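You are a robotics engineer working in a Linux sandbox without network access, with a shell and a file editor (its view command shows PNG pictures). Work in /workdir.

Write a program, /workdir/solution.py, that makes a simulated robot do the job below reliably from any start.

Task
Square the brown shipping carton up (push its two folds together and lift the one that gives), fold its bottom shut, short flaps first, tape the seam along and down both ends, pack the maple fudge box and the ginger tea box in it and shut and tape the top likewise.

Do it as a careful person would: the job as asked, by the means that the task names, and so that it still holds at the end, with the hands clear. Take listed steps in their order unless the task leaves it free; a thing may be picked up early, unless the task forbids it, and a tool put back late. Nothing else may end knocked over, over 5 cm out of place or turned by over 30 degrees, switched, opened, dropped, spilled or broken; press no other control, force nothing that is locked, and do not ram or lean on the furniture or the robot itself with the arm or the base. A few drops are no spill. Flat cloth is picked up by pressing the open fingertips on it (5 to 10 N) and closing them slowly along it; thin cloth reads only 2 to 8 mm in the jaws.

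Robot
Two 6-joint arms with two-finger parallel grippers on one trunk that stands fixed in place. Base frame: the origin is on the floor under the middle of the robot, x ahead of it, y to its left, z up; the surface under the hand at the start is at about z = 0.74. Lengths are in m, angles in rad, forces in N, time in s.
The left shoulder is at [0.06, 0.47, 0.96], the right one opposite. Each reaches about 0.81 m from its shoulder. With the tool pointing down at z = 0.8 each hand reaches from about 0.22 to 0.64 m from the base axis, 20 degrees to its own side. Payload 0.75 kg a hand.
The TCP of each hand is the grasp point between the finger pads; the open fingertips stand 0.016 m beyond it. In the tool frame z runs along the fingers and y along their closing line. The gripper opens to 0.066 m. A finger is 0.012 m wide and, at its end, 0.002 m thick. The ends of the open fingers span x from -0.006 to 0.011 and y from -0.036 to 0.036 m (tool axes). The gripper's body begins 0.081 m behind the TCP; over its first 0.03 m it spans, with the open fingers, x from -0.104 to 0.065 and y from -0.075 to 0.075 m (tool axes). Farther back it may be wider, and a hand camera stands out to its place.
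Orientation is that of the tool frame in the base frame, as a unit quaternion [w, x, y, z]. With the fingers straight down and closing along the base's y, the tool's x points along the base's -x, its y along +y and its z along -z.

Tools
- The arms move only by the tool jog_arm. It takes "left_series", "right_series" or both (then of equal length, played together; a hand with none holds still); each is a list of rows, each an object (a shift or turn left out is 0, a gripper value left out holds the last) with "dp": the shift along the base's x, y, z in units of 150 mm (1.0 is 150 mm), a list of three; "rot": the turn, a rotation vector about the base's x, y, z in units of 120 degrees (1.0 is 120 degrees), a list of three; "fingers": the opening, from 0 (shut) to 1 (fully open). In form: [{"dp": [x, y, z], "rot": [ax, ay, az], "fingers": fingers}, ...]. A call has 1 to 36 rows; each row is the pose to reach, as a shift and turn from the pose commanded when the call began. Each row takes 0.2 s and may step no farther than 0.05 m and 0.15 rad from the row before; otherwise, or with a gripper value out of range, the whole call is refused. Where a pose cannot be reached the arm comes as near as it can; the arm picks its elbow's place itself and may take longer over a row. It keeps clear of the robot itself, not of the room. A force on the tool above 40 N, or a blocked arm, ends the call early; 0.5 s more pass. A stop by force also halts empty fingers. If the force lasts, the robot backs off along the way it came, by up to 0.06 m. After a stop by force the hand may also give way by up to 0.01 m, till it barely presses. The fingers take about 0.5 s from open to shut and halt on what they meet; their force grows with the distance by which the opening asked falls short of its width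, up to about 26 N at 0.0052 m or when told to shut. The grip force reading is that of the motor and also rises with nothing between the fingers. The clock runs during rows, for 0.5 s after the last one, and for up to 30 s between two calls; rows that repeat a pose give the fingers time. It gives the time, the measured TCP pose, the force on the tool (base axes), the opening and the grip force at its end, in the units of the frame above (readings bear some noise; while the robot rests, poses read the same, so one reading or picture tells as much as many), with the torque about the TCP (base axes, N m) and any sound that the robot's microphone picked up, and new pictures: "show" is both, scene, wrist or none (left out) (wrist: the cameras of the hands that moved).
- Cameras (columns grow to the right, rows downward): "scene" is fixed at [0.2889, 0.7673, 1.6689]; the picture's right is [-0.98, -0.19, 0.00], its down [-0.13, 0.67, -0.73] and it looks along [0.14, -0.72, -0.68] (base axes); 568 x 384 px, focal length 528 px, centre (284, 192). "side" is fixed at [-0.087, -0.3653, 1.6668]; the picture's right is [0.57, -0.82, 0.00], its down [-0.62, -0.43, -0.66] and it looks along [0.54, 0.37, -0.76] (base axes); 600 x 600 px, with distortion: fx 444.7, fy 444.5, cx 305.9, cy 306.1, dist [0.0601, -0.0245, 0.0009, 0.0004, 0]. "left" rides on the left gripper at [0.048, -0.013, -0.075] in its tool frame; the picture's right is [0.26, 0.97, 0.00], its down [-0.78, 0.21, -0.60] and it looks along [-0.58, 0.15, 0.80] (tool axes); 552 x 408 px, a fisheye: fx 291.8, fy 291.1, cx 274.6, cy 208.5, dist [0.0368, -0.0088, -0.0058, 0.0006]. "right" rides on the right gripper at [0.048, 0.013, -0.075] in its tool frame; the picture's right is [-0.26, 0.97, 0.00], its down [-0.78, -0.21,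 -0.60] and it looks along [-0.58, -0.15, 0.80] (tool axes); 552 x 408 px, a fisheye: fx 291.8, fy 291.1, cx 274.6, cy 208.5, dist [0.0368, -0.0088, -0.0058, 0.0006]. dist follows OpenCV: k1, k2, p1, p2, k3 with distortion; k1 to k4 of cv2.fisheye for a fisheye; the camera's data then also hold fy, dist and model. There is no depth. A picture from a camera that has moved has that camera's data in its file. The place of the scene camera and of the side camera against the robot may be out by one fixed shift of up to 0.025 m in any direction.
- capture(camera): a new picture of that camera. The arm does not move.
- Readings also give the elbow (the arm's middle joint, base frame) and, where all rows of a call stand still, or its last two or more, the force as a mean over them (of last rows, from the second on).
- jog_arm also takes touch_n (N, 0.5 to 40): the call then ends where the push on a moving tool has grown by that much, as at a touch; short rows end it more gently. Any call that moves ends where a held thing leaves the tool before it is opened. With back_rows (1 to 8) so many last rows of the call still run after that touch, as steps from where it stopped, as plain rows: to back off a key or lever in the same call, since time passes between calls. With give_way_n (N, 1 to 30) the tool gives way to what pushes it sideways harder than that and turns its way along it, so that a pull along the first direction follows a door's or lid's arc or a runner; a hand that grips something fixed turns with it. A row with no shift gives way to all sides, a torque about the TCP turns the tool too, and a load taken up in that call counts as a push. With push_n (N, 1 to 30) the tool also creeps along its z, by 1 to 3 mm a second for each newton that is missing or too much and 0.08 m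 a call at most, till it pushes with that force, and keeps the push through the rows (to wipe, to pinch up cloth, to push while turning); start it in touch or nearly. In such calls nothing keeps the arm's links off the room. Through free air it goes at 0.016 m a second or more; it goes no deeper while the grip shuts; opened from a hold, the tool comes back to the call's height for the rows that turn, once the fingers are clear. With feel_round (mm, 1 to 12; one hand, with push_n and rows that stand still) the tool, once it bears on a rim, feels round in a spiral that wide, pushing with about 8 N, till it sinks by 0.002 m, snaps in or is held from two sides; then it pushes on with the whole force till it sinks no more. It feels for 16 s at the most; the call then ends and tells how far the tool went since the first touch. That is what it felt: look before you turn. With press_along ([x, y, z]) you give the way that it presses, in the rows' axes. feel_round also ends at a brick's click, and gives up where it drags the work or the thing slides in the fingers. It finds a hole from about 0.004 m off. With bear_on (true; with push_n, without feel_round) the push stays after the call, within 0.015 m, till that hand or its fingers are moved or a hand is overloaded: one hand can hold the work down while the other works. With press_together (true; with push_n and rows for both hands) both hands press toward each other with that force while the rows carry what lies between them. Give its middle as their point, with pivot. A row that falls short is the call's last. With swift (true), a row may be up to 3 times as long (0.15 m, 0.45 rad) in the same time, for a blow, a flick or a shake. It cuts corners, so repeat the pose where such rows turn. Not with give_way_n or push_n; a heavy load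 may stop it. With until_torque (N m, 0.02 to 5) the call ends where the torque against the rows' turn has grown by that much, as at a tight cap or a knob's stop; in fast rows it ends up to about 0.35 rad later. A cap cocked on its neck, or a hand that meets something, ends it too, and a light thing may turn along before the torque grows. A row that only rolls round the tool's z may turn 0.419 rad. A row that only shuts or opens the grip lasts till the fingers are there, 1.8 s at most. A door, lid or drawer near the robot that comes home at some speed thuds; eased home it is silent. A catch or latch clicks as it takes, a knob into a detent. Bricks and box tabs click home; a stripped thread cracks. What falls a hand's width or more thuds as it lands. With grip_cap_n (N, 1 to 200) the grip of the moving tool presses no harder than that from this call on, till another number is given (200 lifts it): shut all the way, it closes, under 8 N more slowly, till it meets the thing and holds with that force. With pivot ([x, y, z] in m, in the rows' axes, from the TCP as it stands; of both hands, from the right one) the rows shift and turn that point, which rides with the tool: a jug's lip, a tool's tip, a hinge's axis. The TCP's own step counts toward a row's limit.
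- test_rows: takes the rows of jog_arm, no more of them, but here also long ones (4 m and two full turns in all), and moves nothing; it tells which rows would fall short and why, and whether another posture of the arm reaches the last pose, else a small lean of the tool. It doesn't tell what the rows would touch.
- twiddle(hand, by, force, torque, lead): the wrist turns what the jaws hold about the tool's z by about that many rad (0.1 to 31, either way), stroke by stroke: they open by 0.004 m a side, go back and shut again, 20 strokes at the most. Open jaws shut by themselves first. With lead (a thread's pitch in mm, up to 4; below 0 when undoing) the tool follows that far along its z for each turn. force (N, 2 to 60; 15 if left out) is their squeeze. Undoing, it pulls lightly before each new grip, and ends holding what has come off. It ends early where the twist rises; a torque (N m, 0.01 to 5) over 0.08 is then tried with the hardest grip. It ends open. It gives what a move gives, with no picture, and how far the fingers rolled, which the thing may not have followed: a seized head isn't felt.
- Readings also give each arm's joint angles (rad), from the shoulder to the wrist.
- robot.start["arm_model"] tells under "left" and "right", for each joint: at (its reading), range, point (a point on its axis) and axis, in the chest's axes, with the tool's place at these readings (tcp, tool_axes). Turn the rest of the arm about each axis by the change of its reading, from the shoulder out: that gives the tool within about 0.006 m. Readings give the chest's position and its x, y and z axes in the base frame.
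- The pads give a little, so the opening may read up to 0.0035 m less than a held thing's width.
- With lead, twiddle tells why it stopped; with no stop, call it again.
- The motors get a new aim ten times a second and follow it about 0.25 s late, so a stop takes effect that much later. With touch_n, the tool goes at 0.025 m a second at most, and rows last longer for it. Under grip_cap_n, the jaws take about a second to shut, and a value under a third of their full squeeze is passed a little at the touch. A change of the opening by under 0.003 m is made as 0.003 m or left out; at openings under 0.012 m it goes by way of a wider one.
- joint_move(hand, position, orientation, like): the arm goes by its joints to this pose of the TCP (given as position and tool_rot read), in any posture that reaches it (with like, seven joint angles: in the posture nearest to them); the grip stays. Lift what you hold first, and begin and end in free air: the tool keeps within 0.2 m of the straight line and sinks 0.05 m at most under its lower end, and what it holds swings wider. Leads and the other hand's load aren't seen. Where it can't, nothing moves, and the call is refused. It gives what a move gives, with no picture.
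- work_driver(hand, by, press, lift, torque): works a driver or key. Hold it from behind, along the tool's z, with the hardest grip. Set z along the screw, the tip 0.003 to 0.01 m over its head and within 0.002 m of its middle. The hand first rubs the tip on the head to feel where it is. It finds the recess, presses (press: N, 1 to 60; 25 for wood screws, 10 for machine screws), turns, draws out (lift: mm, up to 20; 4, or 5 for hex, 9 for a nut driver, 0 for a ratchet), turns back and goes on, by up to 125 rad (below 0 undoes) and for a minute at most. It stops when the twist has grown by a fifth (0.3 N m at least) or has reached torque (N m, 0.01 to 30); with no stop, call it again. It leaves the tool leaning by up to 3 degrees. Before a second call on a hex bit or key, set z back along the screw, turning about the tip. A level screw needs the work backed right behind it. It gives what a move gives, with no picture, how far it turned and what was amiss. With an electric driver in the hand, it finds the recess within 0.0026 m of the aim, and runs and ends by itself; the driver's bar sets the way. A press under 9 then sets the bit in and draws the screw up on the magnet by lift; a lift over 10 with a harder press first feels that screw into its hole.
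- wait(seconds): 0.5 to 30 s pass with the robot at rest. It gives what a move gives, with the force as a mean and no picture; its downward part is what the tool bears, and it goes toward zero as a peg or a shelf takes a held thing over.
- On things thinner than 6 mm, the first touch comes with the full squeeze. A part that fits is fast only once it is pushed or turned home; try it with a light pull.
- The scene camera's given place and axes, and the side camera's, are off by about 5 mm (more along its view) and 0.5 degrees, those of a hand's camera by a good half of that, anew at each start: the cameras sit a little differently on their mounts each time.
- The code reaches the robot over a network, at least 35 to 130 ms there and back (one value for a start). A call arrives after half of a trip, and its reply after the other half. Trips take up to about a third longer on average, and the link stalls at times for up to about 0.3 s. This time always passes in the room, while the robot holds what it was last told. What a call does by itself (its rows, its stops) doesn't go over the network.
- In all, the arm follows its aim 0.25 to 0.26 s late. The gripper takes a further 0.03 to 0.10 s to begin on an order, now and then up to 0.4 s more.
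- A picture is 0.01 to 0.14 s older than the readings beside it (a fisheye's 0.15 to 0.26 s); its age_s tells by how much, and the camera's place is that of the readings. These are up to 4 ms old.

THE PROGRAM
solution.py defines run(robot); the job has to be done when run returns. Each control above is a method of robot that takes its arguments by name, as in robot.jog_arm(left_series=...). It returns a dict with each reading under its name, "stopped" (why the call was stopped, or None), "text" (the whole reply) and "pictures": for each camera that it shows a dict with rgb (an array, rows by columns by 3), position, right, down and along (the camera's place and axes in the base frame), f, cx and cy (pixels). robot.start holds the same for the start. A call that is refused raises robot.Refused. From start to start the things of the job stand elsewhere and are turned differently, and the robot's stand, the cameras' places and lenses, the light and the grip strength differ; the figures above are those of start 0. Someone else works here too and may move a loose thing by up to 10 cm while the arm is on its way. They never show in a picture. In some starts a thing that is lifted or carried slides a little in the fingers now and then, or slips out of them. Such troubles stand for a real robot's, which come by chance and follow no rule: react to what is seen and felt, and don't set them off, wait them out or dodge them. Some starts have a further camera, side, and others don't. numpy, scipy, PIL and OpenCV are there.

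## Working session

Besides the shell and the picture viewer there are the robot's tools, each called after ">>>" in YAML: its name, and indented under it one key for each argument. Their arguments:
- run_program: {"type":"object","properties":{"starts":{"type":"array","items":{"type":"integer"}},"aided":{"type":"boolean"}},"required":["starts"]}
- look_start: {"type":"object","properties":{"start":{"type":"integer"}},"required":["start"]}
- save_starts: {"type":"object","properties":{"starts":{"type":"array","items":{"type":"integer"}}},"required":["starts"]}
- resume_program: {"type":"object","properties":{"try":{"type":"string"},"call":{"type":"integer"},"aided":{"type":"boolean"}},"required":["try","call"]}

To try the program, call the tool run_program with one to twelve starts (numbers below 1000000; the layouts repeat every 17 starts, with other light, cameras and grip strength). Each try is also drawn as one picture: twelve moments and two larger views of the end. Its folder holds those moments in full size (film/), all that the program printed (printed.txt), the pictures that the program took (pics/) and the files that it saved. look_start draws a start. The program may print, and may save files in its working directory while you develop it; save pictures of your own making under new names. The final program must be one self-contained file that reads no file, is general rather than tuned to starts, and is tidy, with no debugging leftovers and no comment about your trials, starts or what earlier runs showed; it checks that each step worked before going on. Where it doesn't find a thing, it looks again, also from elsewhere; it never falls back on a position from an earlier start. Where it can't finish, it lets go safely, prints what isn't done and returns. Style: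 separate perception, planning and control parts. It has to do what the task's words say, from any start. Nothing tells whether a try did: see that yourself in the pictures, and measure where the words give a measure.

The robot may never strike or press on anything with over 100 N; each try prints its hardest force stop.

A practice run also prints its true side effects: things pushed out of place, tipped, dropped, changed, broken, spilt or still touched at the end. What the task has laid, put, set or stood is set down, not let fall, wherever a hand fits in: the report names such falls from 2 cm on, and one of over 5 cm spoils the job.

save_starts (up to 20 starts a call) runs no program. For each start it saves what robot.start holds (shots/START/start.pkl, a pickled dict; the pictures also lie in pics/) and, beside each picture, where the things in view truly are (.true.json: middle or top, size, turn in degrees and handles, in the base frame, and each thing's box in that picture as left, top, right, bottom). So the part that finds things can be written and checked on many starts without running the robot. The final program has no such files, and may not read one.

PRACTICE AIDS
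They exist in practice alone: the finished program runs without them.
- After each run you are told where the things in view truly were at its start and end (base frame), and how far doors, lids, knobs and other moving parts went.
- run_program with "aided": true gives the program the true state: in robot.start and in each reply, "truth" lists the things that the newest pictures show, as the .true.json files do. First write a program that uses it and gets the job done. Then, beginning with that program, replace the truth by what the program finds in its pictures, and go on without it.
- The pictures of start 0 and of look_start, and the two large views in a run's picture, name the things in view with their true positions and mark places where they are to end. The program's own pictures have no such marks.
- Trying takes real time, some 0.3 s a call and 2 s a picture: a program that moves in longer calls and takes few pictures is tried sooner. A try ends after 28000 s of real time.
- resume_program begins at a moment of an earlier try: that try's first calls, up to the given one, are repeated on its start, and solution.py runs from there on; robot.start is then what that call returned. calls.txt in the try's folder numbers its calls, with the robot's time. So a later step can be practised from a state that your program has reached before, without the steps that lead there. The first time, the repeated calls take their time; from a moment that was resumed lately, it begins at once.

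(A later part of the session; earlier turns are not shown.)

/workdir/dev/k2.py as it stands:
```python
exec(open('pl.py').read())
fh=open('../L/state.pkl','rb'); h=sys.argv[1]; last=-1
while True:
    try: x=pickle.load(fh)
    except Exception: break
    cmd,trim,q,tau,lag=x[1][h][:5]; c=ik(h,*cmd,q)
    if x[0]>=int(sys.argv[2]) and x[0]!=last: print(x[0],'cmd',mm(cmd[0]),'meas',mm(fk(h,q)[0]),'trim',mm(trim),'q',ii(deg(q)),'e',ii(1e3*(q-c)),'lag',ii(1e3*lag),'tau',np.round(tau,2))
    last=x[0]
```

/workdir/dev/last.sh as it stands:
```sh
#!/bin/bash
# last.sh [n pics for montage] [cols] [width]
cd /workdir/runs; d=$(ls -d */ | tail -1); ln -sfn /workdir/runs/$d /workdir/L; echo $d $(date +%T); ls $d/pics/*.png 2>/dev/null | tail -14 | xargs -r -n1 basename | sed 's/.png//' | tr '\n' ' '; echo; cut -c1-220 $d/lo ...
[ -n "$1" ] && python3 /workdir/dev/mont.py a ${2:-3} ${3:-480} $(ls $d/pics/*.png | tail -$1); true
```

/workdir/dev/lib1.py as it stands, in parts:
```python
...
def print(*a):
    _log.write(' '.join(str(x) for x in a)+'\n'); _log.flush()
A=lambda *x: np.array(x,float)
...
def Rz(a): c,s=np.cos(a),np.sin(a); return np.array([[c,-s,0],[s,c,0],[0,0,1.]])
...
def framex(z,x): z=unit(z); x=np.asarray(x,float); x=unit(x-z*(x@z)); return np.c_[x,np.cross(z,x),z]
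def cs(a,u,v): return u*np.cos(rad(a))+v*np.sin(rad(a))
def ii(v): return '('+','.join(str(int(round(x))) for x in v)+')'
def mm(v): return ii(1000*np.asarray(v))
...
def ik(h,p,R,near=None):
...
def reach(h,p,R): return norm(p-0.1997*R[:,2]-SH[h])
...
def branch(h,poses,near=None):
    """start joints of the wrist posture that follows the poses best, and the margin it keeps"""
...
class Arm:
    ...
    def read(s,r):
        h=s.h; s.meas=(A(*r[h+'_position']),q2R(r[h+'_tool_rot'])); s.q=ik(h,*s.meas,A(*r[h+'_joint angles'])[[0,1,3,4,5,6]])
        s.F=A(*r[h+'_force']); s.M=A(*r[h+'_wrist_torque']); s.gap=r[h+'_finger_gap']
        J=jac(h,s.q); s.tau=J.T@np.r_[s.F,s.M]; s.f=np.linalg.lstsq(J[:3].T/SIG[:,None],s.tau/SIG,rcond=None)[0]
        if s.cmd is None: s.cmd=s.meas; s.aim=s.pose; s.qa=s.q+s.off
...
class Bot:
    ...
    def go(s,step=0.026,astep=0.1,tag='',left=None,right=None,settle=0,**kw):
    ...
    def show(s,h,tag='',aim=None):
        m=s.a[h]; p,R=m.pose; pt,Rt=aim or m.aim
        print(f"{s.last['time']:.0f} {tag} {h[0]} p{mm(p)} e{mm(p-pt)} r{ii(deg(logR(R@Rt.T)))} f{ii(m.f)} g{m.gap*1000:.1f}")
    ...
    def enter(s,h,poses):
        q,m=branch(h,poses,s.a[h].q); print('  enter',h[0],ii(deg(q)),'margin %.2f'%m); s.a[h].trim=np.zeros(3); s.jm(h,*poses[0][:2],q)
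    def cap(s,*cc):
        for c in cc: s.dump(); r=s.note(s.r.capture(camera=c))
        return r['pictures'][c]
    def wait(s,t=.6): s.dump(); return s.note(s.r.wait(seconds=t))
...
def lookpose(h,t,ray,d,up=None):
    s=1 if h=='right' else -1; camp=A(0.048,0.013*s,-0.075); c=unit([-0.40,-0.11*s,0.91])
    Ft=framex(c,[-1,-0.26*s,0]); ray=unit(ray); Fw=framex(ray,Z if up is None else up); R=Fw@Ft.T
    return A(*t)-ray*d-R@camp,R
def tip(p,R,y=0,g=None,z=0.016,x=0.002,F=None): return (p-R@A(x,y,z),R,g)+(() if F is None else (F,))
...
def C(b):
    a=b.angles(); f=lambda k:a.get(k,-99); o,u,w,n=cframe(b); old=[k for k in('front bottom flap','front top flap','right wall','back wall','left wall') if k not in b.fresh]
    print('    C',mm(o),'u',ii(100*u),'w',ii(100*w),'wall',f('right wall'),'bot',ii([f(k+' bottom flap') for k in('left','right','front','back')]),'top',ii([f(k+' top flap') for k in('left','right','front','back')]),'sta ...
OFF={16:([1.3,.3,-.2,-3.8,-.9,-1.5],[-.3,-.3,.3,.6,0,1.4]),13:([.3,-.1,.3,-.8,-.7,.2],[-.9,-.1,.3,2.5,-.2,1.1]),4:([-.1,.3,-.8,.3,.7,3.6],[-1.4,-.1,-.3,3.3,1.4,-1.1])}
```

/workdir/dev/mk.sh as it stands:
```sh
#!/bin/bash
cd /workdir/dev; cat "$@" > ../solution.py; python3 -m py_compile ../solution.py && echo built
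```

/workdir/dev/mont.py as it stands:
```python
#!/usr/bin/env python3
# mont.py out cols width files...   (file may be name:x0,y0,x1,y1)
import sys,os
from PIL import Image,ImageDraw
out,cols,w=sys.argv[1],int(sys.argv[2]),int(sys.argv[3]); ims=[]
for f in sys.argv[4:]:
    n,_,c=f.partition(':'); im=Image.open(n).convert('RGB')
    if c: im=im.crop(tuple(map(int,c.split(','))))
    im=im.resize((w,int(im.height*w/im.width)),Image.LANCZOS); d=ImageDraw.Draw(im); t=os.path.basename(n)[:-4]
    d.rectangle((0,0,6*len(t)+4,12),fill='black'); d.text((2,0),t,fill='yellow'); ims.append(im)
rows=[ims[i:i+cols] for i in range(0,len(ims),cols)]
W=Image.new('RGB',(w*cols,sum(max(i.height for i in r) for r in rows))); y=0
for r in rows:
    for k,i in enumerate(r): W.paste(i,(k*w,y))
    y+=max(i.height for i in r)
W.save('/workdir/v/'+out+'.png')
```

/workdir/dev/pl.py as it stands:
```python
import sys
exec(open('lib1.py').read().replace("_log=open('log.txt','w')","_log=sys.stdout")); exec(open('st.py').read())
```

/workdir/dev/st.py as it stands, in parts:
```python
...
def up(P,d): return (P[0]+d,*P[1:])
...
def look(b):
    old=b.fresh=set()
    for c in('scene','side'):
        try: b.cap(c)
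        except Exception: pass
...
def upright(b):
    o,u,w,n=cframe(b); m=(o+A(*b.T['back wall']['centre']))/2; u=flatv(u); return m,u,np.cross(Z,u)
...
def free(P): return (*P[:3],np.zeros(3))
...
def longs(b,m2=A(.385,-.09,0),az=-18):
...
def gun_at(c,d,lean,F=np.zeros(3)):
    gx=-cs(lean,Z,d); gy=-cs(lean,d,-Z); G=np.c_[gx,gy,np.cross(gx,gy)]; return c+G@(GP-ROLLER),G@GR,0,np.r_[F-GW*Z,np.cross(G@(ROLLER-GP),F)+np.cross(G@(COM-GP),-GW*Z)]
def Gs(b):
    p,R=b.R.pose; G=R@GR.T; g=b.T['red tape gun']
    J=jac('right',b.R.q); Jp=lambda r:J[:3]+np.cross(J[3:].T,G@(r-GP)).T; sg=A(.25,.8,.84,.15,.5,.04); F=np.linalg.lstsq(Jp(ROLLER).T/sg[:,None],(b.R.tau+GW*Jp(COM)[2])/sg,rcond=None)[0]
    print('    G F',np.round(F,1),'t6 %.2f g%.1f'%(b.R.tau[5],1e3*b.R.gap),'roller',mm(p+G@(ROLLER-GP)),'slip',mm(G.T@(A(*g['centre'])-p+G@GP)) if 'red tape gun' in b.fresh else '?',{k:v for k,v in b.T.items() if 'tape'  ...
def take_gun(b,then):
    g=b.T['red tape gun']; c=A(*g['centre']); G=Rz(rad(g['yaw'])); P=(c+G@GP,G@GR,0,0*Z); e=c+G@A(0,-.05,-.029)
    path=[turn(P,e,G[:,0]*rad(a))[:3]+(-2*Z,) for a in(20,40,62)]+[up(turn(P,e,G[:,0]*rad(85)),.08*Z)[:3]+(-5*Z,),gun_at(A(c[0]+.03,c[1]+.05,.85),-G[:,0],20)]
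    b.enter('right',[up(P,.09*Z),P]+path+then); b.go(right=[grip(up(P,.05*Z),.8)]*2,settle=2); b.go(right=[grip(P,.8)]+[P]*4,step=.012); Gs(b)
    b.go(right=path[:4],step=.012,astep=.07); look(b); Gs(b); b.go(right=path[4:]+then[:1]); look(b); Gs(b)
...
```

View /workdir/v/a.png

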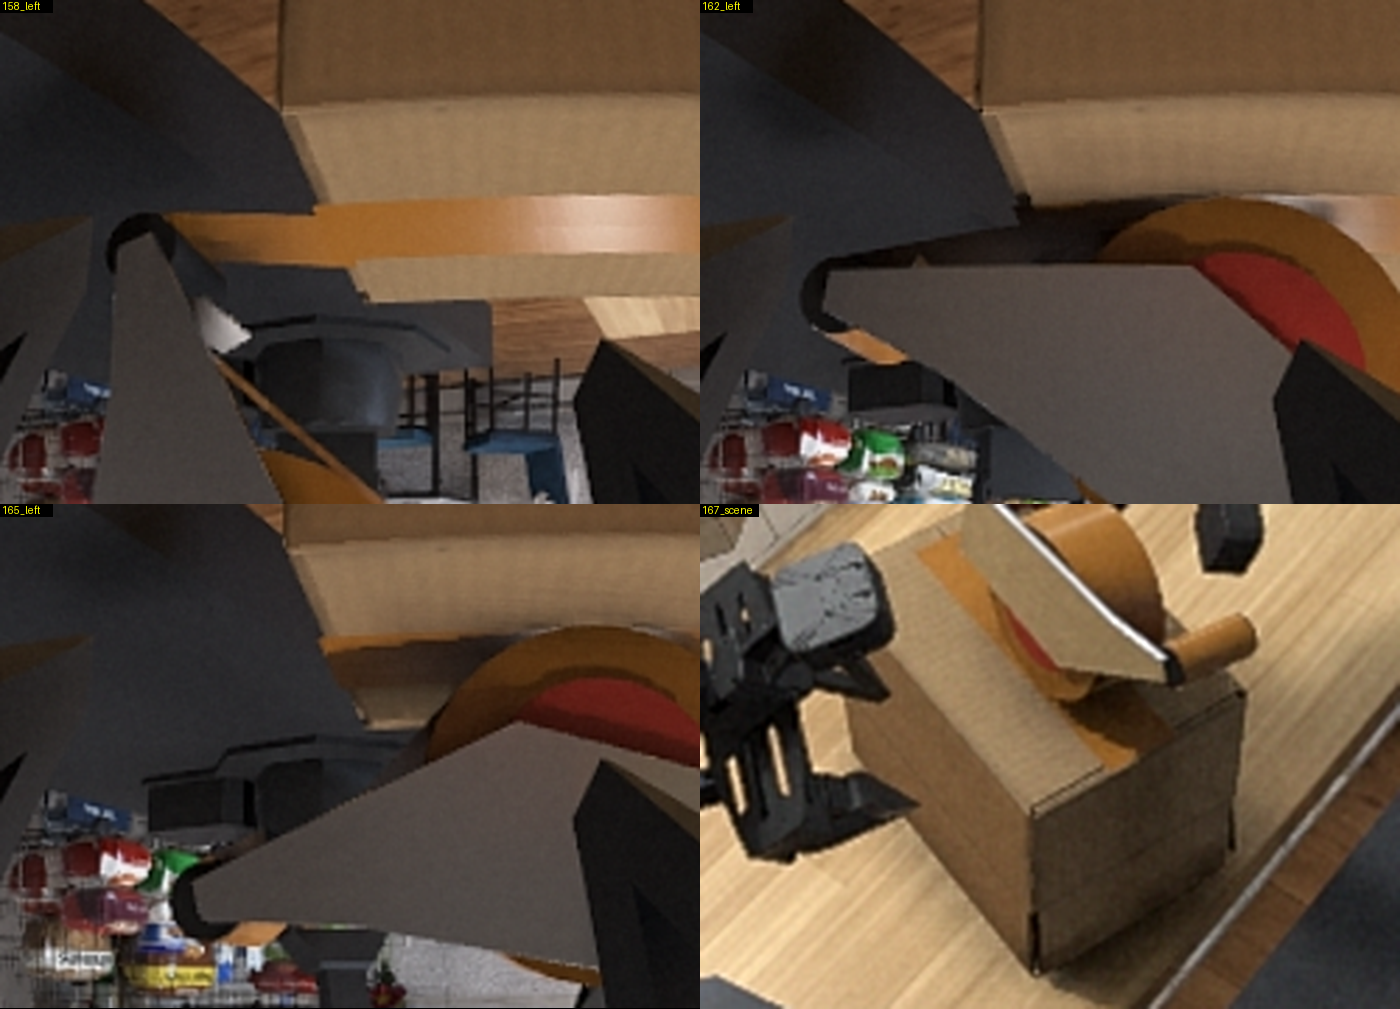

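```bash
cd /workdir
cd dev && cat > k4.py <<'EOF'
exec(open('pl.py').read())
for m,az in((A(.39,-.083,.866),-18),(A(.39,-.083,.7925),-18),(A(.41,-.1,.7925),-35)):
    d=-cs(az,X,Y); E=m+.0523*Z-.114*d
    W=lambda x,z,lean=0,F=0*Z:gun_at(E+x*d+z*Z,d,lean,F)
    P=[W(-.03,-.05,-5),W(-.012,-.05,-5),W(0,.012,0),W(.1,.012,10),W(.21,.012,25),W(.24,0,55),W(.24,-.05,55),W(.24,-.05,70),W(.25,-.05,25)]
    q,mg=branch('right',P); print(m,az,mg)
    for p in P: q=ik('right',*p[:2],q); print(mm(p[0]),ii(deg(q)),'%.2f'%reach('right',*p[:2]))
EOF
python3 k4.py; python3 k2.py right 128
```

```text
[ 0.39  -0.083  0.866] -18 -1
(574,-147,1061) (16,30,86,107,59,65) 0.48
(557,-141,1061) (18,27,90,108,59,62) 0.47
(529,-132,1127) (20,18,91,105,55,66) 0.46
(401,-91,1130) (34,1,114,119,45,42) 0.38
(247,-41,1123) (62,-10,129,160,30,-8) 0.32
(134,-4,1058) (87,-1,133,22,-45,109) 0.29
(134,-4,1008) (87,7,136,19,-55,114) 0.28
(104,6,967) (94,17,135,24,-64,99) 0.29
(209,-28,1061) (71,-3,135,-2,-42,156) 0.28
[ 0.39   -0.083   0.7925] -18 -1
(574,-147,988) (16,37,89,112,63,54) 0.47
(557,-141,988) (18,35,93,114,63,51) 0.46
(529,-132,1053) (20,24,97,112,58,52) 0.44
(401,-91,1056) (34,9,121,129,52,27) 0.35
(247,-41,1049) (62,0,135,166,46,-15) 0.28
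(134,-4,985) (87,12,137,18,-60,116) 0.28
(134,-4,935) (87,22,137,16,-70,119) 0.28
(104,6,893) (94,32,133,22,-76,104) 0.29
(209,-28,987) (71,10,139,-1,-59,156) 0.27
[ 0.41   -0.1     0.7925] -35 -1
(567,-215,988) (13,27,108,128,58,39) 0.40
(552,-205,988) (15,26,111,131,58,37) 0.39
(529,-188,1053) (19,15,112,129,50,38) 0.38
(418,-111,1056) (39,5,126,156,44,8) 0.33
(286,-18,1049) (69,6,127,20,-45,140) 0.32
(188,50,985) (88,22,119,40,-58,101) 0.36
(188,50,935) (88,30,119,37,-64,107) 0.36
(163,68,893) (92,38,113,40,-68,92) 0.38
(253,5,987) (76,17,127,25,-57,140) 0.32
128 cmd (259,-45,1124) meas (262,-44,1120) trim (0,1,-5) q (58,-9,127,147,31,11) e (-5,13,-1,7,7,-13) lag (-2,22,-1,-6,1,7) tau [-0.47 -1.07 -1.87  0.17  0.49 -0.15]
129 cmd (195,-27,1139) meas (197,-24,1119) trim (0,1,-5) q (71,-11,129,172,26,-9) e (-3,29,11,-8,-7,28) lag (-2,34,10,-2,-6,13) tau [-0.2   3.01  1.96  0.11 -1.    0.13]
130 cmd (195,-27,1139) meas (197,-24,1119) trim (0,1,-5) q (71,-11,129,172,26,-9) e (-3,29,11,-8,-7,28) lag (-2,34,10,-2,-6,13) tau [-0.2   3.01  1.96  0.11 -1.    0.13]
131 cmd (312,-57,1110) meas (311,-59,1094) trim (0,1,-5) q (48,-3,126,136,39,55) e (-1,9,21,-8,-11,-8) lag (2,16,23,-7,-13,-8) tau [ 0.17  1.55  2.12 -0.42 -0.6  -0.01]
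132 cmd (312,-57,1110) meas (311,-59,1094) trim (0,1,-5) q (48,-3,126,136,39,55) e (-1,9,21,-8,-11,-8) lag (2,16,23,-7,-13,-8) tau [ 0.17  1.55  2.12 -0.42 -0.6  -0.01]
133 cmd (373,-74,1049) meas (372,-75,1044) trim (0,1,-5) q (38,9,123,131,52,79) e (1,3,9,1,-3,6) lag (2,16,20,-9,-13,-17) tau [ 0.26 -1.69 -0.67  0.11  0.5   0.12]
134 cmd (373,-74,1049) meas (372,-75,1044) trim (0,1,-5) q (38,9,123,131,52,79) e (1,3,9,1,-3,6) lag (2,16,20,-9,-13,-17) tau [ 0.26 -1.69 -0.67  0.11  0.5   0.12]
135 cmd (401,-82,986) meas (420,-94,1006) trim (0,1,-5) q (32,19,120,134,62,96) e (-31,-23,-13,36,5,55) lag (2,15,17,-13,-13,-22) tau [-2.55 -7.65 -6.11  2.55  2.04  0.85]
136 cmd (401,-82,986) meas (420,-94,1006) trim (0,1,-5) q (32,19,120,134,62,96) e (-31,-23,-13,36,5,55) lag (2,15,17,-13,-13,-22) tau [-2.55 -7.65 -6.11  2.55  2.04  0.85]
137 cmd (422,-88,995) meas (422,-88,995) trim (0,1,-5) q (32,24,118,135,68,100) e (0,0,0,0,0,0) lag (2,16,17,-16,-13,-25) tau [ 0.01 -0.98 -0.94  0.25  0.07  0.12]
138 cmd (422,-88,995) meas (422,-88,995) trim (0,1,-5) q (32,24,118,135,68,100) e (0,0,0,0,0,0) lag (2,16,17,-16,-13,-25) tau [ 0.01 -0.98 -0.94  0.25  0.07  0.12]
```

```bash
cd /workdir/dev && cat >> st.py <<'EOF'
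def tape(b,FW=3.5):
    m,u,f=upright(b); d=-u; E=m+.0523*Z-.114*d
    W=lambda x,z,lean=0,F=0*Z:gun_at(E+x*d+z*Z,d,lean,F)
    take_gun(b,[up(W(-.035,0),-.2*Y),W(-.035,-.03),W(0,.012),W(.2,.012,25),W(.24,-.05,55)])
    R=framex(cs(50,-d,-Z),-Z); Lp=lambda z,g,F:tip(m+(.0523+z)*Z+.085*d,R,g=g,x=.005,F=F*Z)
    b.enter('left',[Lp(.1,1,0),Lp(0,1,0)]); b.go(left=[Lp(.07,1,0)]*2,settle=1)
    b.go(left=[Lp(.045,1,0),Lp(.02,1,8),Lp(.008,.8,11),Lp(0.001,.45,13)],step=.006); look(b); C(b); m,u,f=upright(b); d=-u; E=m+.0523*Z-.114*d; print(mm(E))
    b.go(right=[W(-.035,-.03,3),W(-.025,-.05,3)],step=.015,settle=2); Gs(b); print('calls',b.n)
    b.go(right=W(-.012,-.05,3,-FW*d),step=.003); Gs(b)
    b.go(right=W(-.012,-.005,3,-FW*d),step=.005); Gs(b)
    b.go(right=[W(-.012,.004,3,-FW*d),W(-.006,.014,3,-2*d),W(.004,.014,3)],step=.003); Gs(b)
    b.go(right=[W(.004,.012,3,7*Z)]*2+[W(.1,.012,3,8*Z)],step=.005); Gs(b); C(b)
    P=free(b.L.aim+(0,)); b.go(left=[up(P,.02*Z),up(P,.04*Z+.2*f)],step=.015)
    R=framex(cs(45,cs(20,-f,u),-Z),Z); Lq=lambda z,F:tip(m+(.0523+z)*Z-.06*d+.04*f,R,g=1,x=-.005,F=F*Z)
    b.go(right=W(.2,.012,30,6*Z),step=.006); Gs(b)
    b.enter('left',[up(Lq(.05,0),.12*f),Lq(0,0)]); b.go(left=Lq(.015,0),settle=1); b.go(left=[Lq(0,0),Lq(0,6),Lq(0,12)],step=.004); b.show('left'); C(b); print('calls',b.n)
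    b.go(right=[W(.222,.012,55,5*Z)],step=.005); Gs(b)
    b.go(right=[W(.228+.012*np.sin(a),.012*np.cos(a),55,FW*(np.cos(a)*Z+np.sin(a)*d)) for a in rad(A(0,30,60,90))],step=.002); Gs(b); b.cap('scene')
    b.go(right=W(.24,-.05,55,FW*d),step=.004); Gs(b); b.cap('scene'); C(b); print('calls',b.n)
    for a in(40,30,20,10):
        r=b.go(right=W(.245+(40-a)*4e-4,-.05,a),step=.01); Gs(b)
        if 'snap' in r['text']: break
    b.cap('scene'); b.go(right=[W(.28,-.03,40),W(.28,.05,30),up(W(.1,.05,10),-.2*Y)],step=.015); b.go(left=free(Lq(.06,0))); look(b); C(b); print('calls',b.n)
EOF
cat > e20.py <<'EOF'
def main(robot):
    b=Bot(robot,OFF[4],('029_start4',72)); b.quiet=True; longs(b,A(.425,-.06,0),-3); tape(b)
EOF
cat > k4.py <<'EOF'
exec(open('pl.py').read())
for m,az in((A(.425,-.06,.866),-3),(A(.40,-.06,.7925),0),):
    d=-cs(az,X,Y); E=m+.0523*Z-.114*d
    W=lambda x,z,lean=0,F=0*Z:gun_at(E+x*d+z*Z,d,lean,F)
    P=[W(-.035,-.05,3),W(0,.012,3),W(.21,.012,25),W(.24,-.05,55),W(.28,-.03,40),up(W(.1,.05,10),-.2*Y)]
    q,mg=branch('right',P); print(m,az,mg)
    for p in P: q=ik('right',*p[:2],q); print(mm(p[0]),ii(deg(q)),'%.2f'%reach('right',*p[:2]))
EOF
python3 k4.py; ./mk.sh lib1.py st.py e20.py
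```

```text
[ 0.425 -0.06   0.866] -3 0.291455999186625
(597,-73,1066) (21,49,50,94,67,77) 0.57
(562,-71,1128) (22,38,58,93,65,80) 0.56
(276,-56,1123) (46,-5,123,119,48,26) 0.34
(157,-50,1008) (68,2,144,158,58,-43) 0.24
(159,-50,1060) (68,-8,141,154,46,-21) 0.26
(438,-265,1168) (1,4,103,91,86,63) 0.42
[ 0.4    -0.06    0.7925] 0 0.25385973348842716
(572,-64,993) (22,51,60,98,70,65) 0.55
(537,-64,1055) (23,39,70,98,68,66) 0.53
(251,-64,1049) (47,1,133,127,58,10) 0.30
(132,-64,935) (71,18,149,160,77,-51) 0.22
(133,-64,987) (70,4,149,158,65,-30) 0.22
(413,-264,1094) (1,7,114,91,89,49) 0.38
built
```

```bash
cd /workdir/dev && sed -i 's/A(.425,-.06,0),-3/A(.41,-.075,0),-4/' e20.py && ./mk.sh lib1.py st.py e20.py
```

```text
built
```

>>> resume_program:
  try: "029_start4"
  call: 72
  aided: true

```text
start 4: the program crashed; ended at 278 s after 58 calls; force stops 0; side effects: parcel tray was pushed out of place; parcel back bottom is still touched; parcel gun is still touched; picture: runs/043_start4/film.png
truly, at the start (base frame, m): brown shipping carton middle [0.447, -0.125, 0.742], turned -91.0 degrees; maple fudge box middle [0.535, 0.16, 0.78], turned -136.0 degrees; brown shipping carton inside top [0.403, -0.124, 0.818], turned -91.0 degrees; ginger tea box middle [0.454, 0.244, 0.779], turned -136.0 degrees; treat tray middle [0.492, 0.204, 0.745], turned -136.0 degrees; brown shipping carton back bottom flap middle [0.355, -0.273, 0.751], turned to 0.0 degrees (shut 90.0, open 0.0); brown shipping carton front bottom flap middle [0.359, -0.123, 0.742], turned to 0.0 degrees (shut 90.0, open 0.0); brown shipping carton left bottom flap middle [0.363, -0.088, 0.748], turned to 0.0 degrees (shut 90.0, open 0.0); brown shipping carton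 right bottom flap middle [0.358, -0.308, 0.744], turned to -0.0 degrees (shut 90.0, open 0.0); brown shipping carton back wall middle [0.444, -0.275, 0.751], turned to 178.0 degrees (shut 90.0, open 0.0); brown shipping carton left wall middle [0.448, -0.09, 0.748], turned to 2.0 degrees (shut 90.0, open 0.0); brown shipping carton right wall middle [0.443, -0.311, 0.744], turned to 2.0 degrees (shut 90.0, open 0.0); brown shipping carton left top flap middle [0.533, -0.092, 0.748], turned to 0.0 degrees (shut 90.0, open 0.0); brown shipping carton back top flap middle [0.532, -0.277, 0.751], turned to 0.0 degrees (shut 90.0, open 0.0); brown shipping carton front top flap middle [0.536, -0.128, 0.742], turned to 0.0 degrees (shut 90.0, open 0.0); brown shipping carton right top flap middle [0.528, -0.312, 0.744], turned to -0.0 degrees (shut 90.0, open 0.0)
truly, at the end (base frame, m): brown shipping carton middle [0.408, -0.142, 0.866], turned -3.0 degrees; maple fudge box middle [0.527, 0.33, 0.78], turned -140.0 degrees; brown shipping carton inside top [0.412, -0.065, 0.911], turned -3.0 degrees; ginger tea box middle [0.452, 0.419, 0.779], turned -140.0 degrees; brown shipping carton right bottom flap middle [0.487, -0.068, 0.913], turned to 90.0 degrees (shut 90.0, open 0.0); brown shipping carton back bottom flap middle [0.416, -0.027, 0.917], turned to 90.3 degrees (shut 90.0, open 0.0); red tape gun middle [0.451, -0.272, 1.121], turned -23.0 degrees; brown shipping carton back wall middle [0.418, 0.012, 0.866], turned to 91.0 degrees (shut 90.0, open 0.0); brown shipping carton front bottom flap middle [0.41, -0.104, 0.917], turned to 90.2 degrees (shut 90.0, open 0.0); brown shipping carton left bottom flap middle [0.339, -0.062, 0.913], turned to 90.0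 degrees (shut 90.0, open 0.0); brown shipping carton back top flap middle [0.418, 0.01, 0.778], turned to 2.2 degrees (shut 90.0, open 0.0); brown shipping carton left wall middle [0.301, -0.059, 0.866], turned to 89.0 degrees (shut 90.0, open 0.0); brown shipping carton front top flap middle [0.408, -0.141, 0.778], turned to 1.4 degrees (shut 90.0, open 0.0); brown shipping carton left top flap middle [0.301, -0.059, 0.782], turned to -0.0 degrees (shut 90.0, open 0.0); carton leaflet middle [0.777, -0.246, 0.873], turned -91.0 degrees; treat tray middle [0.487, 0.377, 0.745], turned -140.0 degrees
truly, parts that move: brown shipping carton back bottom flap turns from 90 (shut) to 0 (open) degrees: 0 at the start, -5.7 to 90.3 on the way, 90.3 at the end; brown shipping carton front bottom flap turns from 90 (shut) to 0 (open) degrees: 0 at the start, -0.2 to 90.3 on the way, 90.2 at the end; brown shipping carton left bottom flap turns from 90 (shut) to 0 (open) degrees: 0 at the start, 0 to 108.2 on the way, 90 at the end; brown shipping carton right bottom flap turns from 90 (shut) to 0 (open) degrees: -0 at the start, -0 to 110.3 on the way, 90 at the end; brown shipping carton back wall turns from 90 (shut) to 0 (open) degrees: 178 at the start, 45 to 178 on the way, 91 at the end; brown shipping carton left wall turns from 90 (shut) to 0 (open) degrees: 2 at the start, 2 to 135 on the way, 89 at the end; brown shipping carton right wall turns from 90 (shut) to 0 (open) degrees: 2 at the start, 2 to 135 on the way, 88.9 at the end; brown shipping carton left top flap turns from 90 (shut) to 0 (open) degrees: 0 at the start, 0 to 0 on the way, -0 at the end
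Traceback (most recent call last):
  File "solution.py", line 76, in run
    try: main(robot)
         ~~~~^^^^^^^
  File "solution.py", line 337, in main
    b=Bot(robot,OFF[4],('029_start4',72)); b.quiet=True; longs(b,A(.41,-.075,0),-4); tape(b)
                                                                                     ~~~~^^^
  File "solution.py", line 335, in tape
    b.cap('scene'); b.go(right=[W(.28,-.03,40),W(.28,.05,30),up(W(.1,.05,10),-.2*Y)],step=.015); b.go(left=free(Lq(.06,0))); look(b); C(b); print('calls',b.n)
                                                                                                 ~~~~^^^^^^^^^^^^^^^^^^^^^^
  File "solution.py", line 143, in go
    r,bad=s.send({h:L[i:j] for h,L in rows.items()},tag,**kw); i=j
          ~~~~~~^^^^^^^^^^^^^^^^^^^^^^^^^^^^^^^^^^^^^^^^^^^^^
  File "solution.py", line 113, in send
    r=s.note(s.r.jog_arm(**a,**kw)); s.extra(r,tag); bad=r['stopped'] or 'out of reach' in r['text']
             ~~~~~~~~~~~^^^^^^^^^^
  File "solution.py", line 82, in g
    def g(**kw): r=f(**kw); s.b.n+=1; return r
                   ~^^^^^^
Refused: row 1 steps farther than a row can; nothing moved
```

```bash
cd /workdir && dev/last.sh 6 3 520
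```

```text
043_start4/ 15:16:19
091_scene 098_scene 105_scene 110_scene 111_side 118_scene 119_side 121_scene 122_side 127_scene 128_side 146_scene 148_scene 153_scene 
  enter l (31,3,120,-96,-51,66) margin 0.37
    C (342,-37,866) u (2,-100,0) w (0,0,-100) wall 88.4 bot (96,99,0,0) top (0,0,3,-1) 
    C (343,-39,866) u (1,-100,0) w (0,0,-100) wall 89.2 bot (96,98,41,0) top (0,0,1,0) 
    C (344,-39,866) u (1,-100,0) w (0,0,-100) wall 89.1 bot (96,98,75,0) top (0,0,1,0) 
  ! far right 0.601
    C (347,-39,866) u (2,-100,0) w (0,0,-100) wall 88.8 bot (89,88,75,0) top (0,0,1,2) 
    C (343,-40,866) u (1,-100,0) w (0,0,-100) wall 88.8 bot (89,88,75,48) top (0,0,3,0) 
    C (343,-40,866) u (1,-100,0) w (0,0,-100) wall 88.8 bot (90,90,75,90) top (0,0,3,0) 
    C (343,-40,866) u (1,-100,0) w (0,0,-100) wall 88.8 bot (90,90,75,90) top (0,0,3,0) 
    C (408,-145,866) u (100,-5,0) w (0,0,-100) wall 88.9 bot (87,88,42,52) top (0,0,2,0) stale1
calls 89
  enter r (-15,10,117,0,53,-3) margin 0.26
    G F [-0.6 -0.1  4.2] t6 0.07 g21.8 roller (585,-634,769) slip (-1,0,0) 
    G F [-0.9  1.2  0.2] t6 0.31 g21.8 roller (578,-661,818) slip (1,-2,2) 
    G F [-0.3  1.9 -2.3] t6 0.04 g21.8 roller (561,-270,923) slip (1,2,1) 
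  enter l (76,43,38,142,-87,-109) margin 0.32
    C (408,-140,866) u (100,-5,0) w (0,0,-100) wall 88.9 bot (90,90,90,90) top (0,0,0,3) stale1
(527,-70,919)
    G F [ 0.1 -1.6  1.8] t6 0.10 g21.8 roller (550,-69,870) slip (1,0,2) 
calls 107
  !  heard: rip
    G F [ 2.9 -2.4  1.5] t6 -0.47 g21.8 roller (537,-66,869) slip (1,1,2) 
    G F [ 2.1 -0.7 -1.5] t6 -0.38 g21.8 roller (536,-65,915) slip (1,2,1) 
    G F [ 0.1 -1.4  2.1] t6 0.09 g21.8 roller (519,-65,935) slip (1,2,2) 
  !  heard: snap, rip, rip, rip, rip
    G F [ 1.1 -1.2  9.7] t6 0.08 g21.8 roller (429,-64,931) slip (1,1,3) 
    C (408,-140,866) u (100,-5,0) w (0,0,-100) wall 88.9 bot (90,90,90,90) top (0,0,0,3) stale1
  !  heard: rip, rip, rip, rip
    G F [-0.2 -1.1  6.6] t6 -0.19 g21.8 roller (328,-59,930) slip (0,2,6) 
  enter l (32,20,88,43,43,114) margin 0.54
251  l p(474,-20,932) e(1,-1,-1) r(0,0,0) f(0,0,21) g65.5
    C (408,-143,866) u (100,-5,0) w (0,0,-100) wall 88.9 bot (90,90,90,90) top (0,0,2,2) stale1
calls 117
  !  heard: rip
    G F [-0.2 -0.8  3.8] t6 -0.18 g21.8 roller (301,-57,929) slip (0,1,6) 
    G F [-1.5 -0.3  1.4] t6 0.33 g21.8 roller (296,-59,926) slip (1,1,6) 
    G F [-9.8  0.3 12.7] t6 -0.49 g22.9 roller (285,-36,907) slip (-4,7,10) 
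    C (408,-143,866) u (100,-5,0) w (0,0,-100) wall 88.9 bot (90,90,90,90) top (0,0,2,2) stale1
calls 122
    G F [-5.2  0.9 13.8] t6 -0.54 g23.2 roller (277,-32,907) slip (-5,8,11) 
    G F [-4.2  5.  15.4] t6 -0.42 g23.2 roller (274,-30,910) slip (-5,7,10) 
    G F [ 0.2  1.3 -1. ] t6 0.14 g22.3 roller (272,-53,872) slip (-1,-3,10) 
  !  heard: snap
    G F [-0.3  2.2 -1.4] t6 0.16 g22.0 roller (268,-53,872) slip (-1,-1,8) 
```

```bash
cd /workdir && python3 dev/mont.py a 3 560 L/pics/146_scene.png:170,130,430,330 L/pics/148_scene.png:170,130,430,330 L/pics/153_scene.png:170,130,430,330; cd dev; python3 k2.py right 119 | head -4
```

```text
119 cmd (136,-51,1062) meas (136,-53,1055) trim (-1,1,0) q (72,-9,143,155,45,-39) e (1,5,8,1,-9,48) lag (20,15,10,-8,-13,57) tau [ 0.5   0.99  0.96 -0.03 -0.38  0.33]
120 cmd (136,-51,1062) meas (136,-53,1055) trim (-1,1,0) q (72,-9,143,155,45,-39) e (1,5,8,1,-9,48) lag (20,15,10,-8,-13,57) tau [ 0.5   0.99  0.96 -0.03 -0.38  0.33]
121 cmd (135,-51,1012) meas (109,-46,1020) trim (-1,1,0) q (75,0,145,157,58,-50) e (53,-8,-9,-27,8,-41) lag (20,15,9,-10,-14,57) tau [ 4.37 -3.93 -3.06 -1.61  2.07 -0.49]
122 cmd (135,-51,1012) meas (109,-46,1020) trim (-1,1,0) q (75,0,145,157,58,-50) e (53,-8,-9,-27,8,-41) lag (20,15,9,-10,-14,57) tau [ 4.37 -3.93 -3.06 -1.61  2.07 -0.49]
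```

View /workdir/v/a.png

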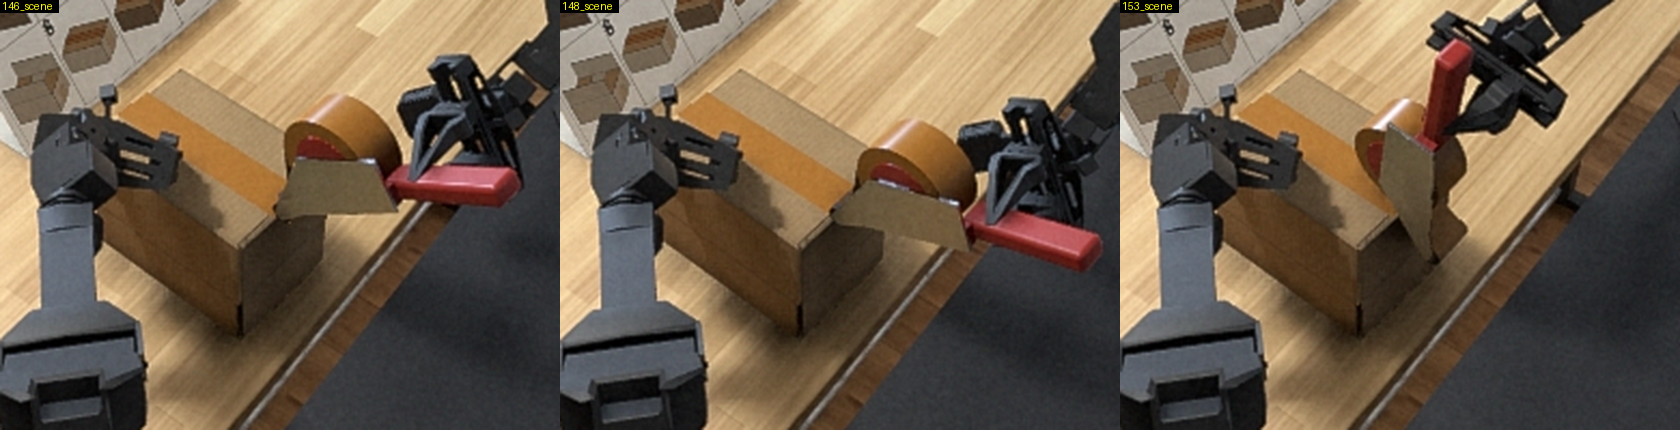

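```bash
cd /workdir/dev && cat > e21.py <<'EOF'
def main(robot):
    b=Bot(robot,OFF[4],('043_start4',107)); b.quiet=True; FW=5.5
    m,u,f=upright(b); d=-u; E=m+.0523*Z-.114*d
    W=lambda x,z,lean=0,F=0*Z:gun_at(E+x*d+z*Z,d,lean,F)
    b.go(right=W(-.012,-.05,3,-FW*d),step=.003); Gs(b)
    b.go(right=W(-.012,-.008,3,-FW*d),step=.004); Gs(b)
    b.go(right=[W(-.012,-.004,3,-4*d),W(-.012,.004,3,-3.5*d),W(-.012,.012,3,-3.5*d)],step=.003); Gs(b)
    b.go(right=[W(.006,.012,3,3*Z),W(.006,.012,3,6*Z),W(.1,.012,3,7*Z)],step=.005); Gs(b)
    P=b.L.aim+(0,); b.go(left=[P+(6*Z,),free(P),up(P,.02*Z),up(P,.04*Z+.2*f)],step=.015)
    R=framex(cs(45,cs(20,-f,u),-Z),Z); Lq=lambda z,F:tip(m+(.0523+z)*Z-.06*d+.04*f,R,g=1,x=-.005,F=F*Z)
    b.go(right=W(.2,.012,45,6*Z),step=.008); Gs(b)
    b.enter('left',[up(Lq(.05,0),.12*f),Lq(0,0)]); b.go(left=Lq(.015,0),settle=1); b.go(left=[Lq(0,0),Lq(0,5),Lq(0,10)],step=.004); b.show('left'); print('calls',b.n)
    b.go(right=[W(.222,.012,58,5*Z),W(.238,.012,58,5*Z),W(.24,-.008,58,d)],step=.003); Gs(b)
    b.go(right=[W(.24,-.008,58,k*d) for k in(2,3,4,FW)]); Gs(b); b.cap('scene')
    b.go(right=W(.24,-.05,58,FW*d),step=.004); Gs(b); b.cap('scene'); C(b); print('calls',b.n)
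    b.go(right=[W(.24,-.05,58,2*d),W(.243,-.05,58)])
    for a in(40,30,20,10):
        r=b.go(right=W(.245+(40-a)*4e-4,-.05,a),step=.01); Gs(b)
        if 'snap' in r['text']: break
    b.go(right=[W(.27,-.03,30),W(.27,.05,30),up(W(.1,.05,10),-.3*Y)],step=.015); b.go(left=[Lq(0,5),Lq(0,0),Lq(.08,0)]); look(b); C(b); print('calls',b.n)
    b.enter('left',[lookpose('left',E-.02*Z,-f-.5*Z+.55*d,.22,Z)]); b.wait(); b.cap('left')
EOF
./mk.sh lib1.py st.py e21.py
```

```text
built
```

>>> resume_program:
  try: "043_start4"
  call: 107
  aided: true

```text
start 4: the program ran to its end; ended at 286 s after 28 calls; force stops 0; side effects: parcel tray was pushed out of place; parcel gun is still touched; picture: runs/044_start4/film.png
truly, at the start (base frame, m): brown shipping carton middle [0.447, -0.125, 0.742], turned -91.0 degrees; maple fudge box middle [0.535, 0.16, 0.78], turned -136.0 degrees; brown shipping carton inside top [0.403, -0.124, 0.818], turned -91.0 degrees; ginger tea box middle [0.454, 0.244, 0.779], turned -136.0 degrees; treat tray middle [0.492, 0.204, 0.745], turned -136.0 degrees; brown shipping carton back bottom flap middle [0.355, -0.273, 0.751], turned to 0.0 degrees (shut 90.0, open 0.0); brown shipping carton front bottom flap middle [0.359, -0.123, 0.742], turned to 0.0 degrees (shut 90.0, open 0.0); brown shipping carton left bottom flap middle [0.363, -0.088, 0.748], turned to 0.0 degrees (shut 90.0, open 0.0); brown shipping carton right bottom flap middle [0.358, -0.308, 0.744], turned to -0.0 degrees (shut 90.0, open 0.0); brown shipping carton back wall middle [0.444, -0.275, 0.751], turned to 178.0 degrees (shut 90.0, open 0.0); brown shipping carton left wall middle [0.448, -0.09, 0.748], turned to 2.0 degrees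 (shut 90.0, open 0.0); brown shipping carton right wall middle [0.443, -0.311, 0.744], turned to 2.0 degrees (shut 90.0, open 0.0); brown shipping carton left top flap middle [0.533, -0.092, 0.748], turned to 0.0 degrees (shut 90.0, open 0.0); brown shipping carton back top flap middle [0.532, -0.277, 0.751], turned to 0.0 degrees (shut 90.0, open 0.0); brown shipping carton front top flap middle [0.536, -0.128, 0.742], turned to 0.0 degrees (shut 90.0, open 0.0); brown shipping carton right top flap middle [0.528, -0.312, 0.744], turned to -0.0 degrees (shut 90.0, open 0.0)
truly, at the end (base frame, m): brown shipping carton middle [0.408, -0.142, 0.866], turned -3.0 degrees; maple fudge box middle [0.527, 0.33, 0.78], turned -140.0 degrees; brown shipping carton inside top [0.411, -0.065, 0.911], turned -3.0 degrees; ginger tea box middle [0.452, 0.419, 0.779], turned -140.0 degrees; red tape gun middle [0.453, -0.368, 1.12], turned -5.0 degrees; brown shipping carton back wall middle [0.417, 0.012, 0.866], turned to 91.0 degrees (shut 90.0, open 0.0); brown shipping carton back bottom flap middle [0.416, -0.027, 0.917], turned to 90.3 degrees (shut 90.0, open 0.0); brown shipping carton right bottom flap middle [0.486, -0.068, 0.913], turned to 90.0 degrees (shut 90.0, open 0.0); brown shipping carton right wall middle [0.524, -0.07, 0.866], turned to 89.0 degrees (shut 90.0, open 0.0); brown shipping carton back top flap middle [0.417, 0.01, 0.778], turned to 2.0 degrees (shut 90.0, open 0.0); brown shipping carton front bottom flap middle [0.41, -0.104, 0.917], turned to 90.2 degrees (shut 90.0, open 0.0); brown shipping carton right top flap middle [0.524, -0.071, 0.782], turned to 0.0 degrees (shut 90.0, open 0.0); brown shipping carton left bottom flap middle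 [0.339, -0.062, 0.913], turned to 90.0 degrees (shut 90.0, open 0.0); brown shipping carton left wall middle [0.301, -0.06, 0.866], turned to 89.0 degrees (shut 90.0, open 0.0); brown shipping carton front top flap middle [0.408, -0.141, 0.778], turned to 1.3 degrees (shut 90.0, open 0.0); brown shipping carton left top flap middle [0.301, -0.06, 0.782], turned to -0.0 degrees (shut 90.0, open 0.0)
truly, parts that move: brown shipping carton back bottom flap turns from 90 (shut) to 0 (open) degrees: 0 at the start, 0 to 90.3 on the way, 90.3 at the end; brown shipping carton front bottom flap turns from 90 (shut) to 0 (open) degrees: 0 at the start, -0.6 to 90.3 on the way, 90.2 at the end; brown shipping carton left bottom flap turns from 90 (shut) to 0 (open) degrees: 0 at the start, 0 to 96 on the way, 90 at the end; brown shipping carton right bottom flap turns from 90 (shut) to 0 (open) degrees: -0 at the start, -0 to 99.1 on the way, 90 at the end; brown shipping carton back wall turns from 90 (shut) to 0 (open) degrees: 178 at the start, 90.9 to 178 on the way, 91 at the end; brown shipping carton left wall turns from 90 (shut) to 0 (open) degrees: 2 at the start, 2 to 89.1 on the way, 89 at the end; brown shipping carton right wall turns from 90 (shut) to 0 (open) degrees: 2 at the start, 2 to 89.1 on the way, 89 at the end; brown shipping carton left top flap turns from 90 (shut) to 0 (open) degrees: 0 at the start, 0 to 0 on the way, -0 at the end
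```

```bash
cd /workdir && dev/last.sh 5 3 560
```

```text
044_start4/ 15:24:28
150_scene 152_scene 162_scene 163_side 166_left 
    G F [ 3.6 -2.   2.1] t6 -0.58 g22.1 roller (530,-61,867) slip (-3,4,3) 
    G F [ 3.  -2.3  0.5] t6 -0.51 g22.1 roller (529,-61,911) slip (-3,4,4) 
    G F [-0.3 -1.1 -0. ] t6 0.11 g21.8 roller (517,-54,935) slip (-2,2,3) 
  !  heard: rip, rip, rip
    G F [ 0.8 -1.6  7.9] t6 0.09 g21.8 roller (429,-64,928) slip (-2,2,4) 
  !  heard: rip, rip, rip, rip
    G F [ 1.2 -0.   2.8] t6 -0.23 g21.8 roller (325,-59,927) slip (-3,2,6) 
  enter l (32,20,89,43,43,114) margin 0.54
251  l p(475,-19,932) e(2,0,-1) r(0,0,0) f(-1,0,18) g65.5
calls 117
  !  heard: rip
    G F [-0.2  0.5  0.3] t6 0.30 g21.8 roller (288,-56,914) slip (-2,0,6) 
    G F [-2.2 -0.4  0.2] t6 0.59 g22.0 roller (293,-59,914) slip (-2,-1,6) 
    G F [-2.9  0.9  0.4] t6 0.65 g22.1 roller (296,-58,875) slip (-1,-2,6) 
    C (408,-143,866) u (100,-5,0) w (0,0,-100) wall 89.0 bot (90,90,90,90) top (0,0,2,2) 
calls 122
    G F [ 1.8  2.2 -3.4] t6 0.26 g22.1 roller (279,-55,868) slip (-1,-2,6) 
    G F [ 1.7  3.1 -4.5] t6 0.18 g22.1 roller (277,-55,869) slip (-1,-2,6) 
    G F [-0.   0.9 -0.3] t6 0.17 g22.1 roller (273,-55,872) slip (-2,-2,6) 
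    G F [-0.1  0.3 -0.1] t6 0.13 g22.0 roller (270,-54,873) slip (-1,-1,5) 
  !  heard: snap
    C (408,-142,866) u (100,-5,0) w (0,0,-100) wall 89.0 bot (90,90,90,90) top (0,0,1,2) 
calls 132
  enter l (29,65,13,43,101,-99) margin 0.08
```

View /workdir/v/a.png

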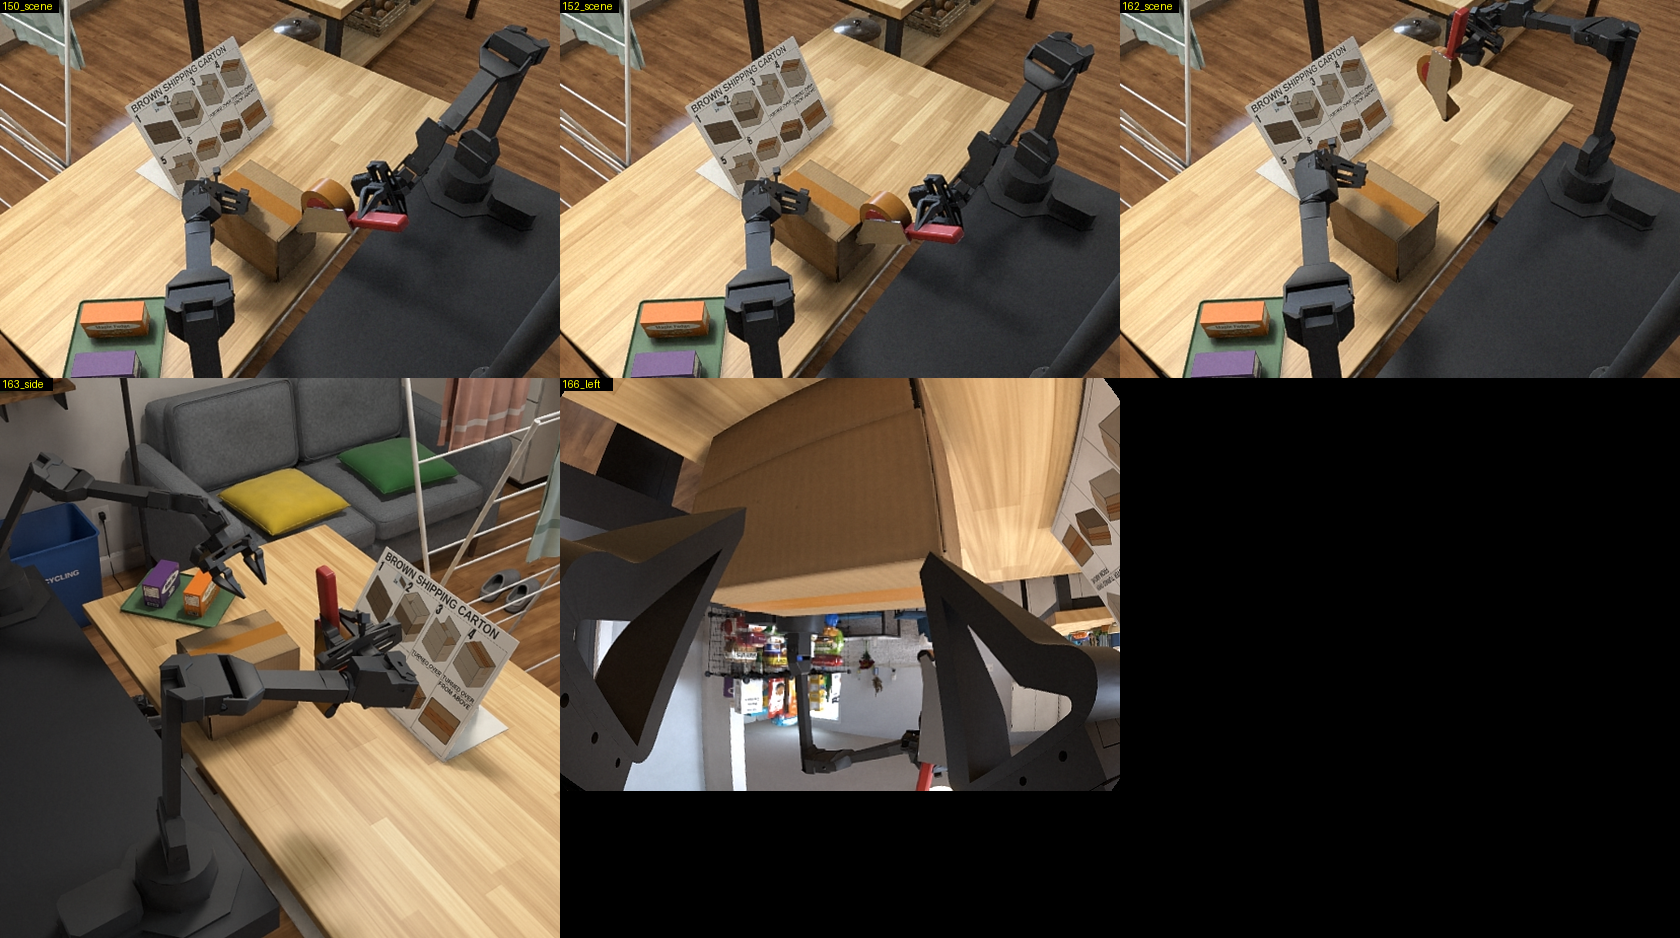

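```bash
cd /workdir/dev && cat > e21.py <<'EOF'
def main(robot):
    b=Bot(robot,OFF[4],('043_start4',107)); b.quiet=True
    m,u,f=upright(b); d=-u; E=m+.0523*Z-.114*d
    def W(x,z,lean=0,F=0*Z,ph=0): P=gun_at(E+x*d+z*Z,d,lean,F); return (P[0],P[1]@Rz(rad(ph)),*P[2:])
    z=-.06; b.go(right=[W(-.025,z,-3),W(-.012,z,-3,-1*d),W(-.012,z,-3,-2*d),W(-.012,z,-3,-3*d)],step=.003)
    for F,ph in((4,4),(4.5,8),(5,12),(5.5,16),(6,22),(7,28)):
        b.go(right=[W(-.012,z,-3,-F*d,ph),W(-.012,z+.009,-3,-F*d,ph)],step=.004,astep=.03); z+=.009; print(F,ph,b.last['right_grip_force']); Gs(b)
    b.cap('right','side'); C(b)
    b.go(right=[W(-.012,z,-3,-3*d,2),W(-.012,.004,-3,-3*d),W(-.012,.012,-3,-3*d)],step=.003,astep=.05); Gs(b)
    b.go(right=[W(.006,.012,0,3*Z),W(.006,.012,0,6*Z),W(.04,.012,3,7*Z)],step=.005); Gs(b)
    x=.04
    for F in(6,5,4,3,2,1):
        b.go(right=[W(x,.012,-20,F*Z),W(x+.012,.012,-20,F*Z)],step=.01); x+=.012; Gs(b); b.cap('left')
EOF
./mk.sh lib1.py st.py e21.py
```

```text
built
```

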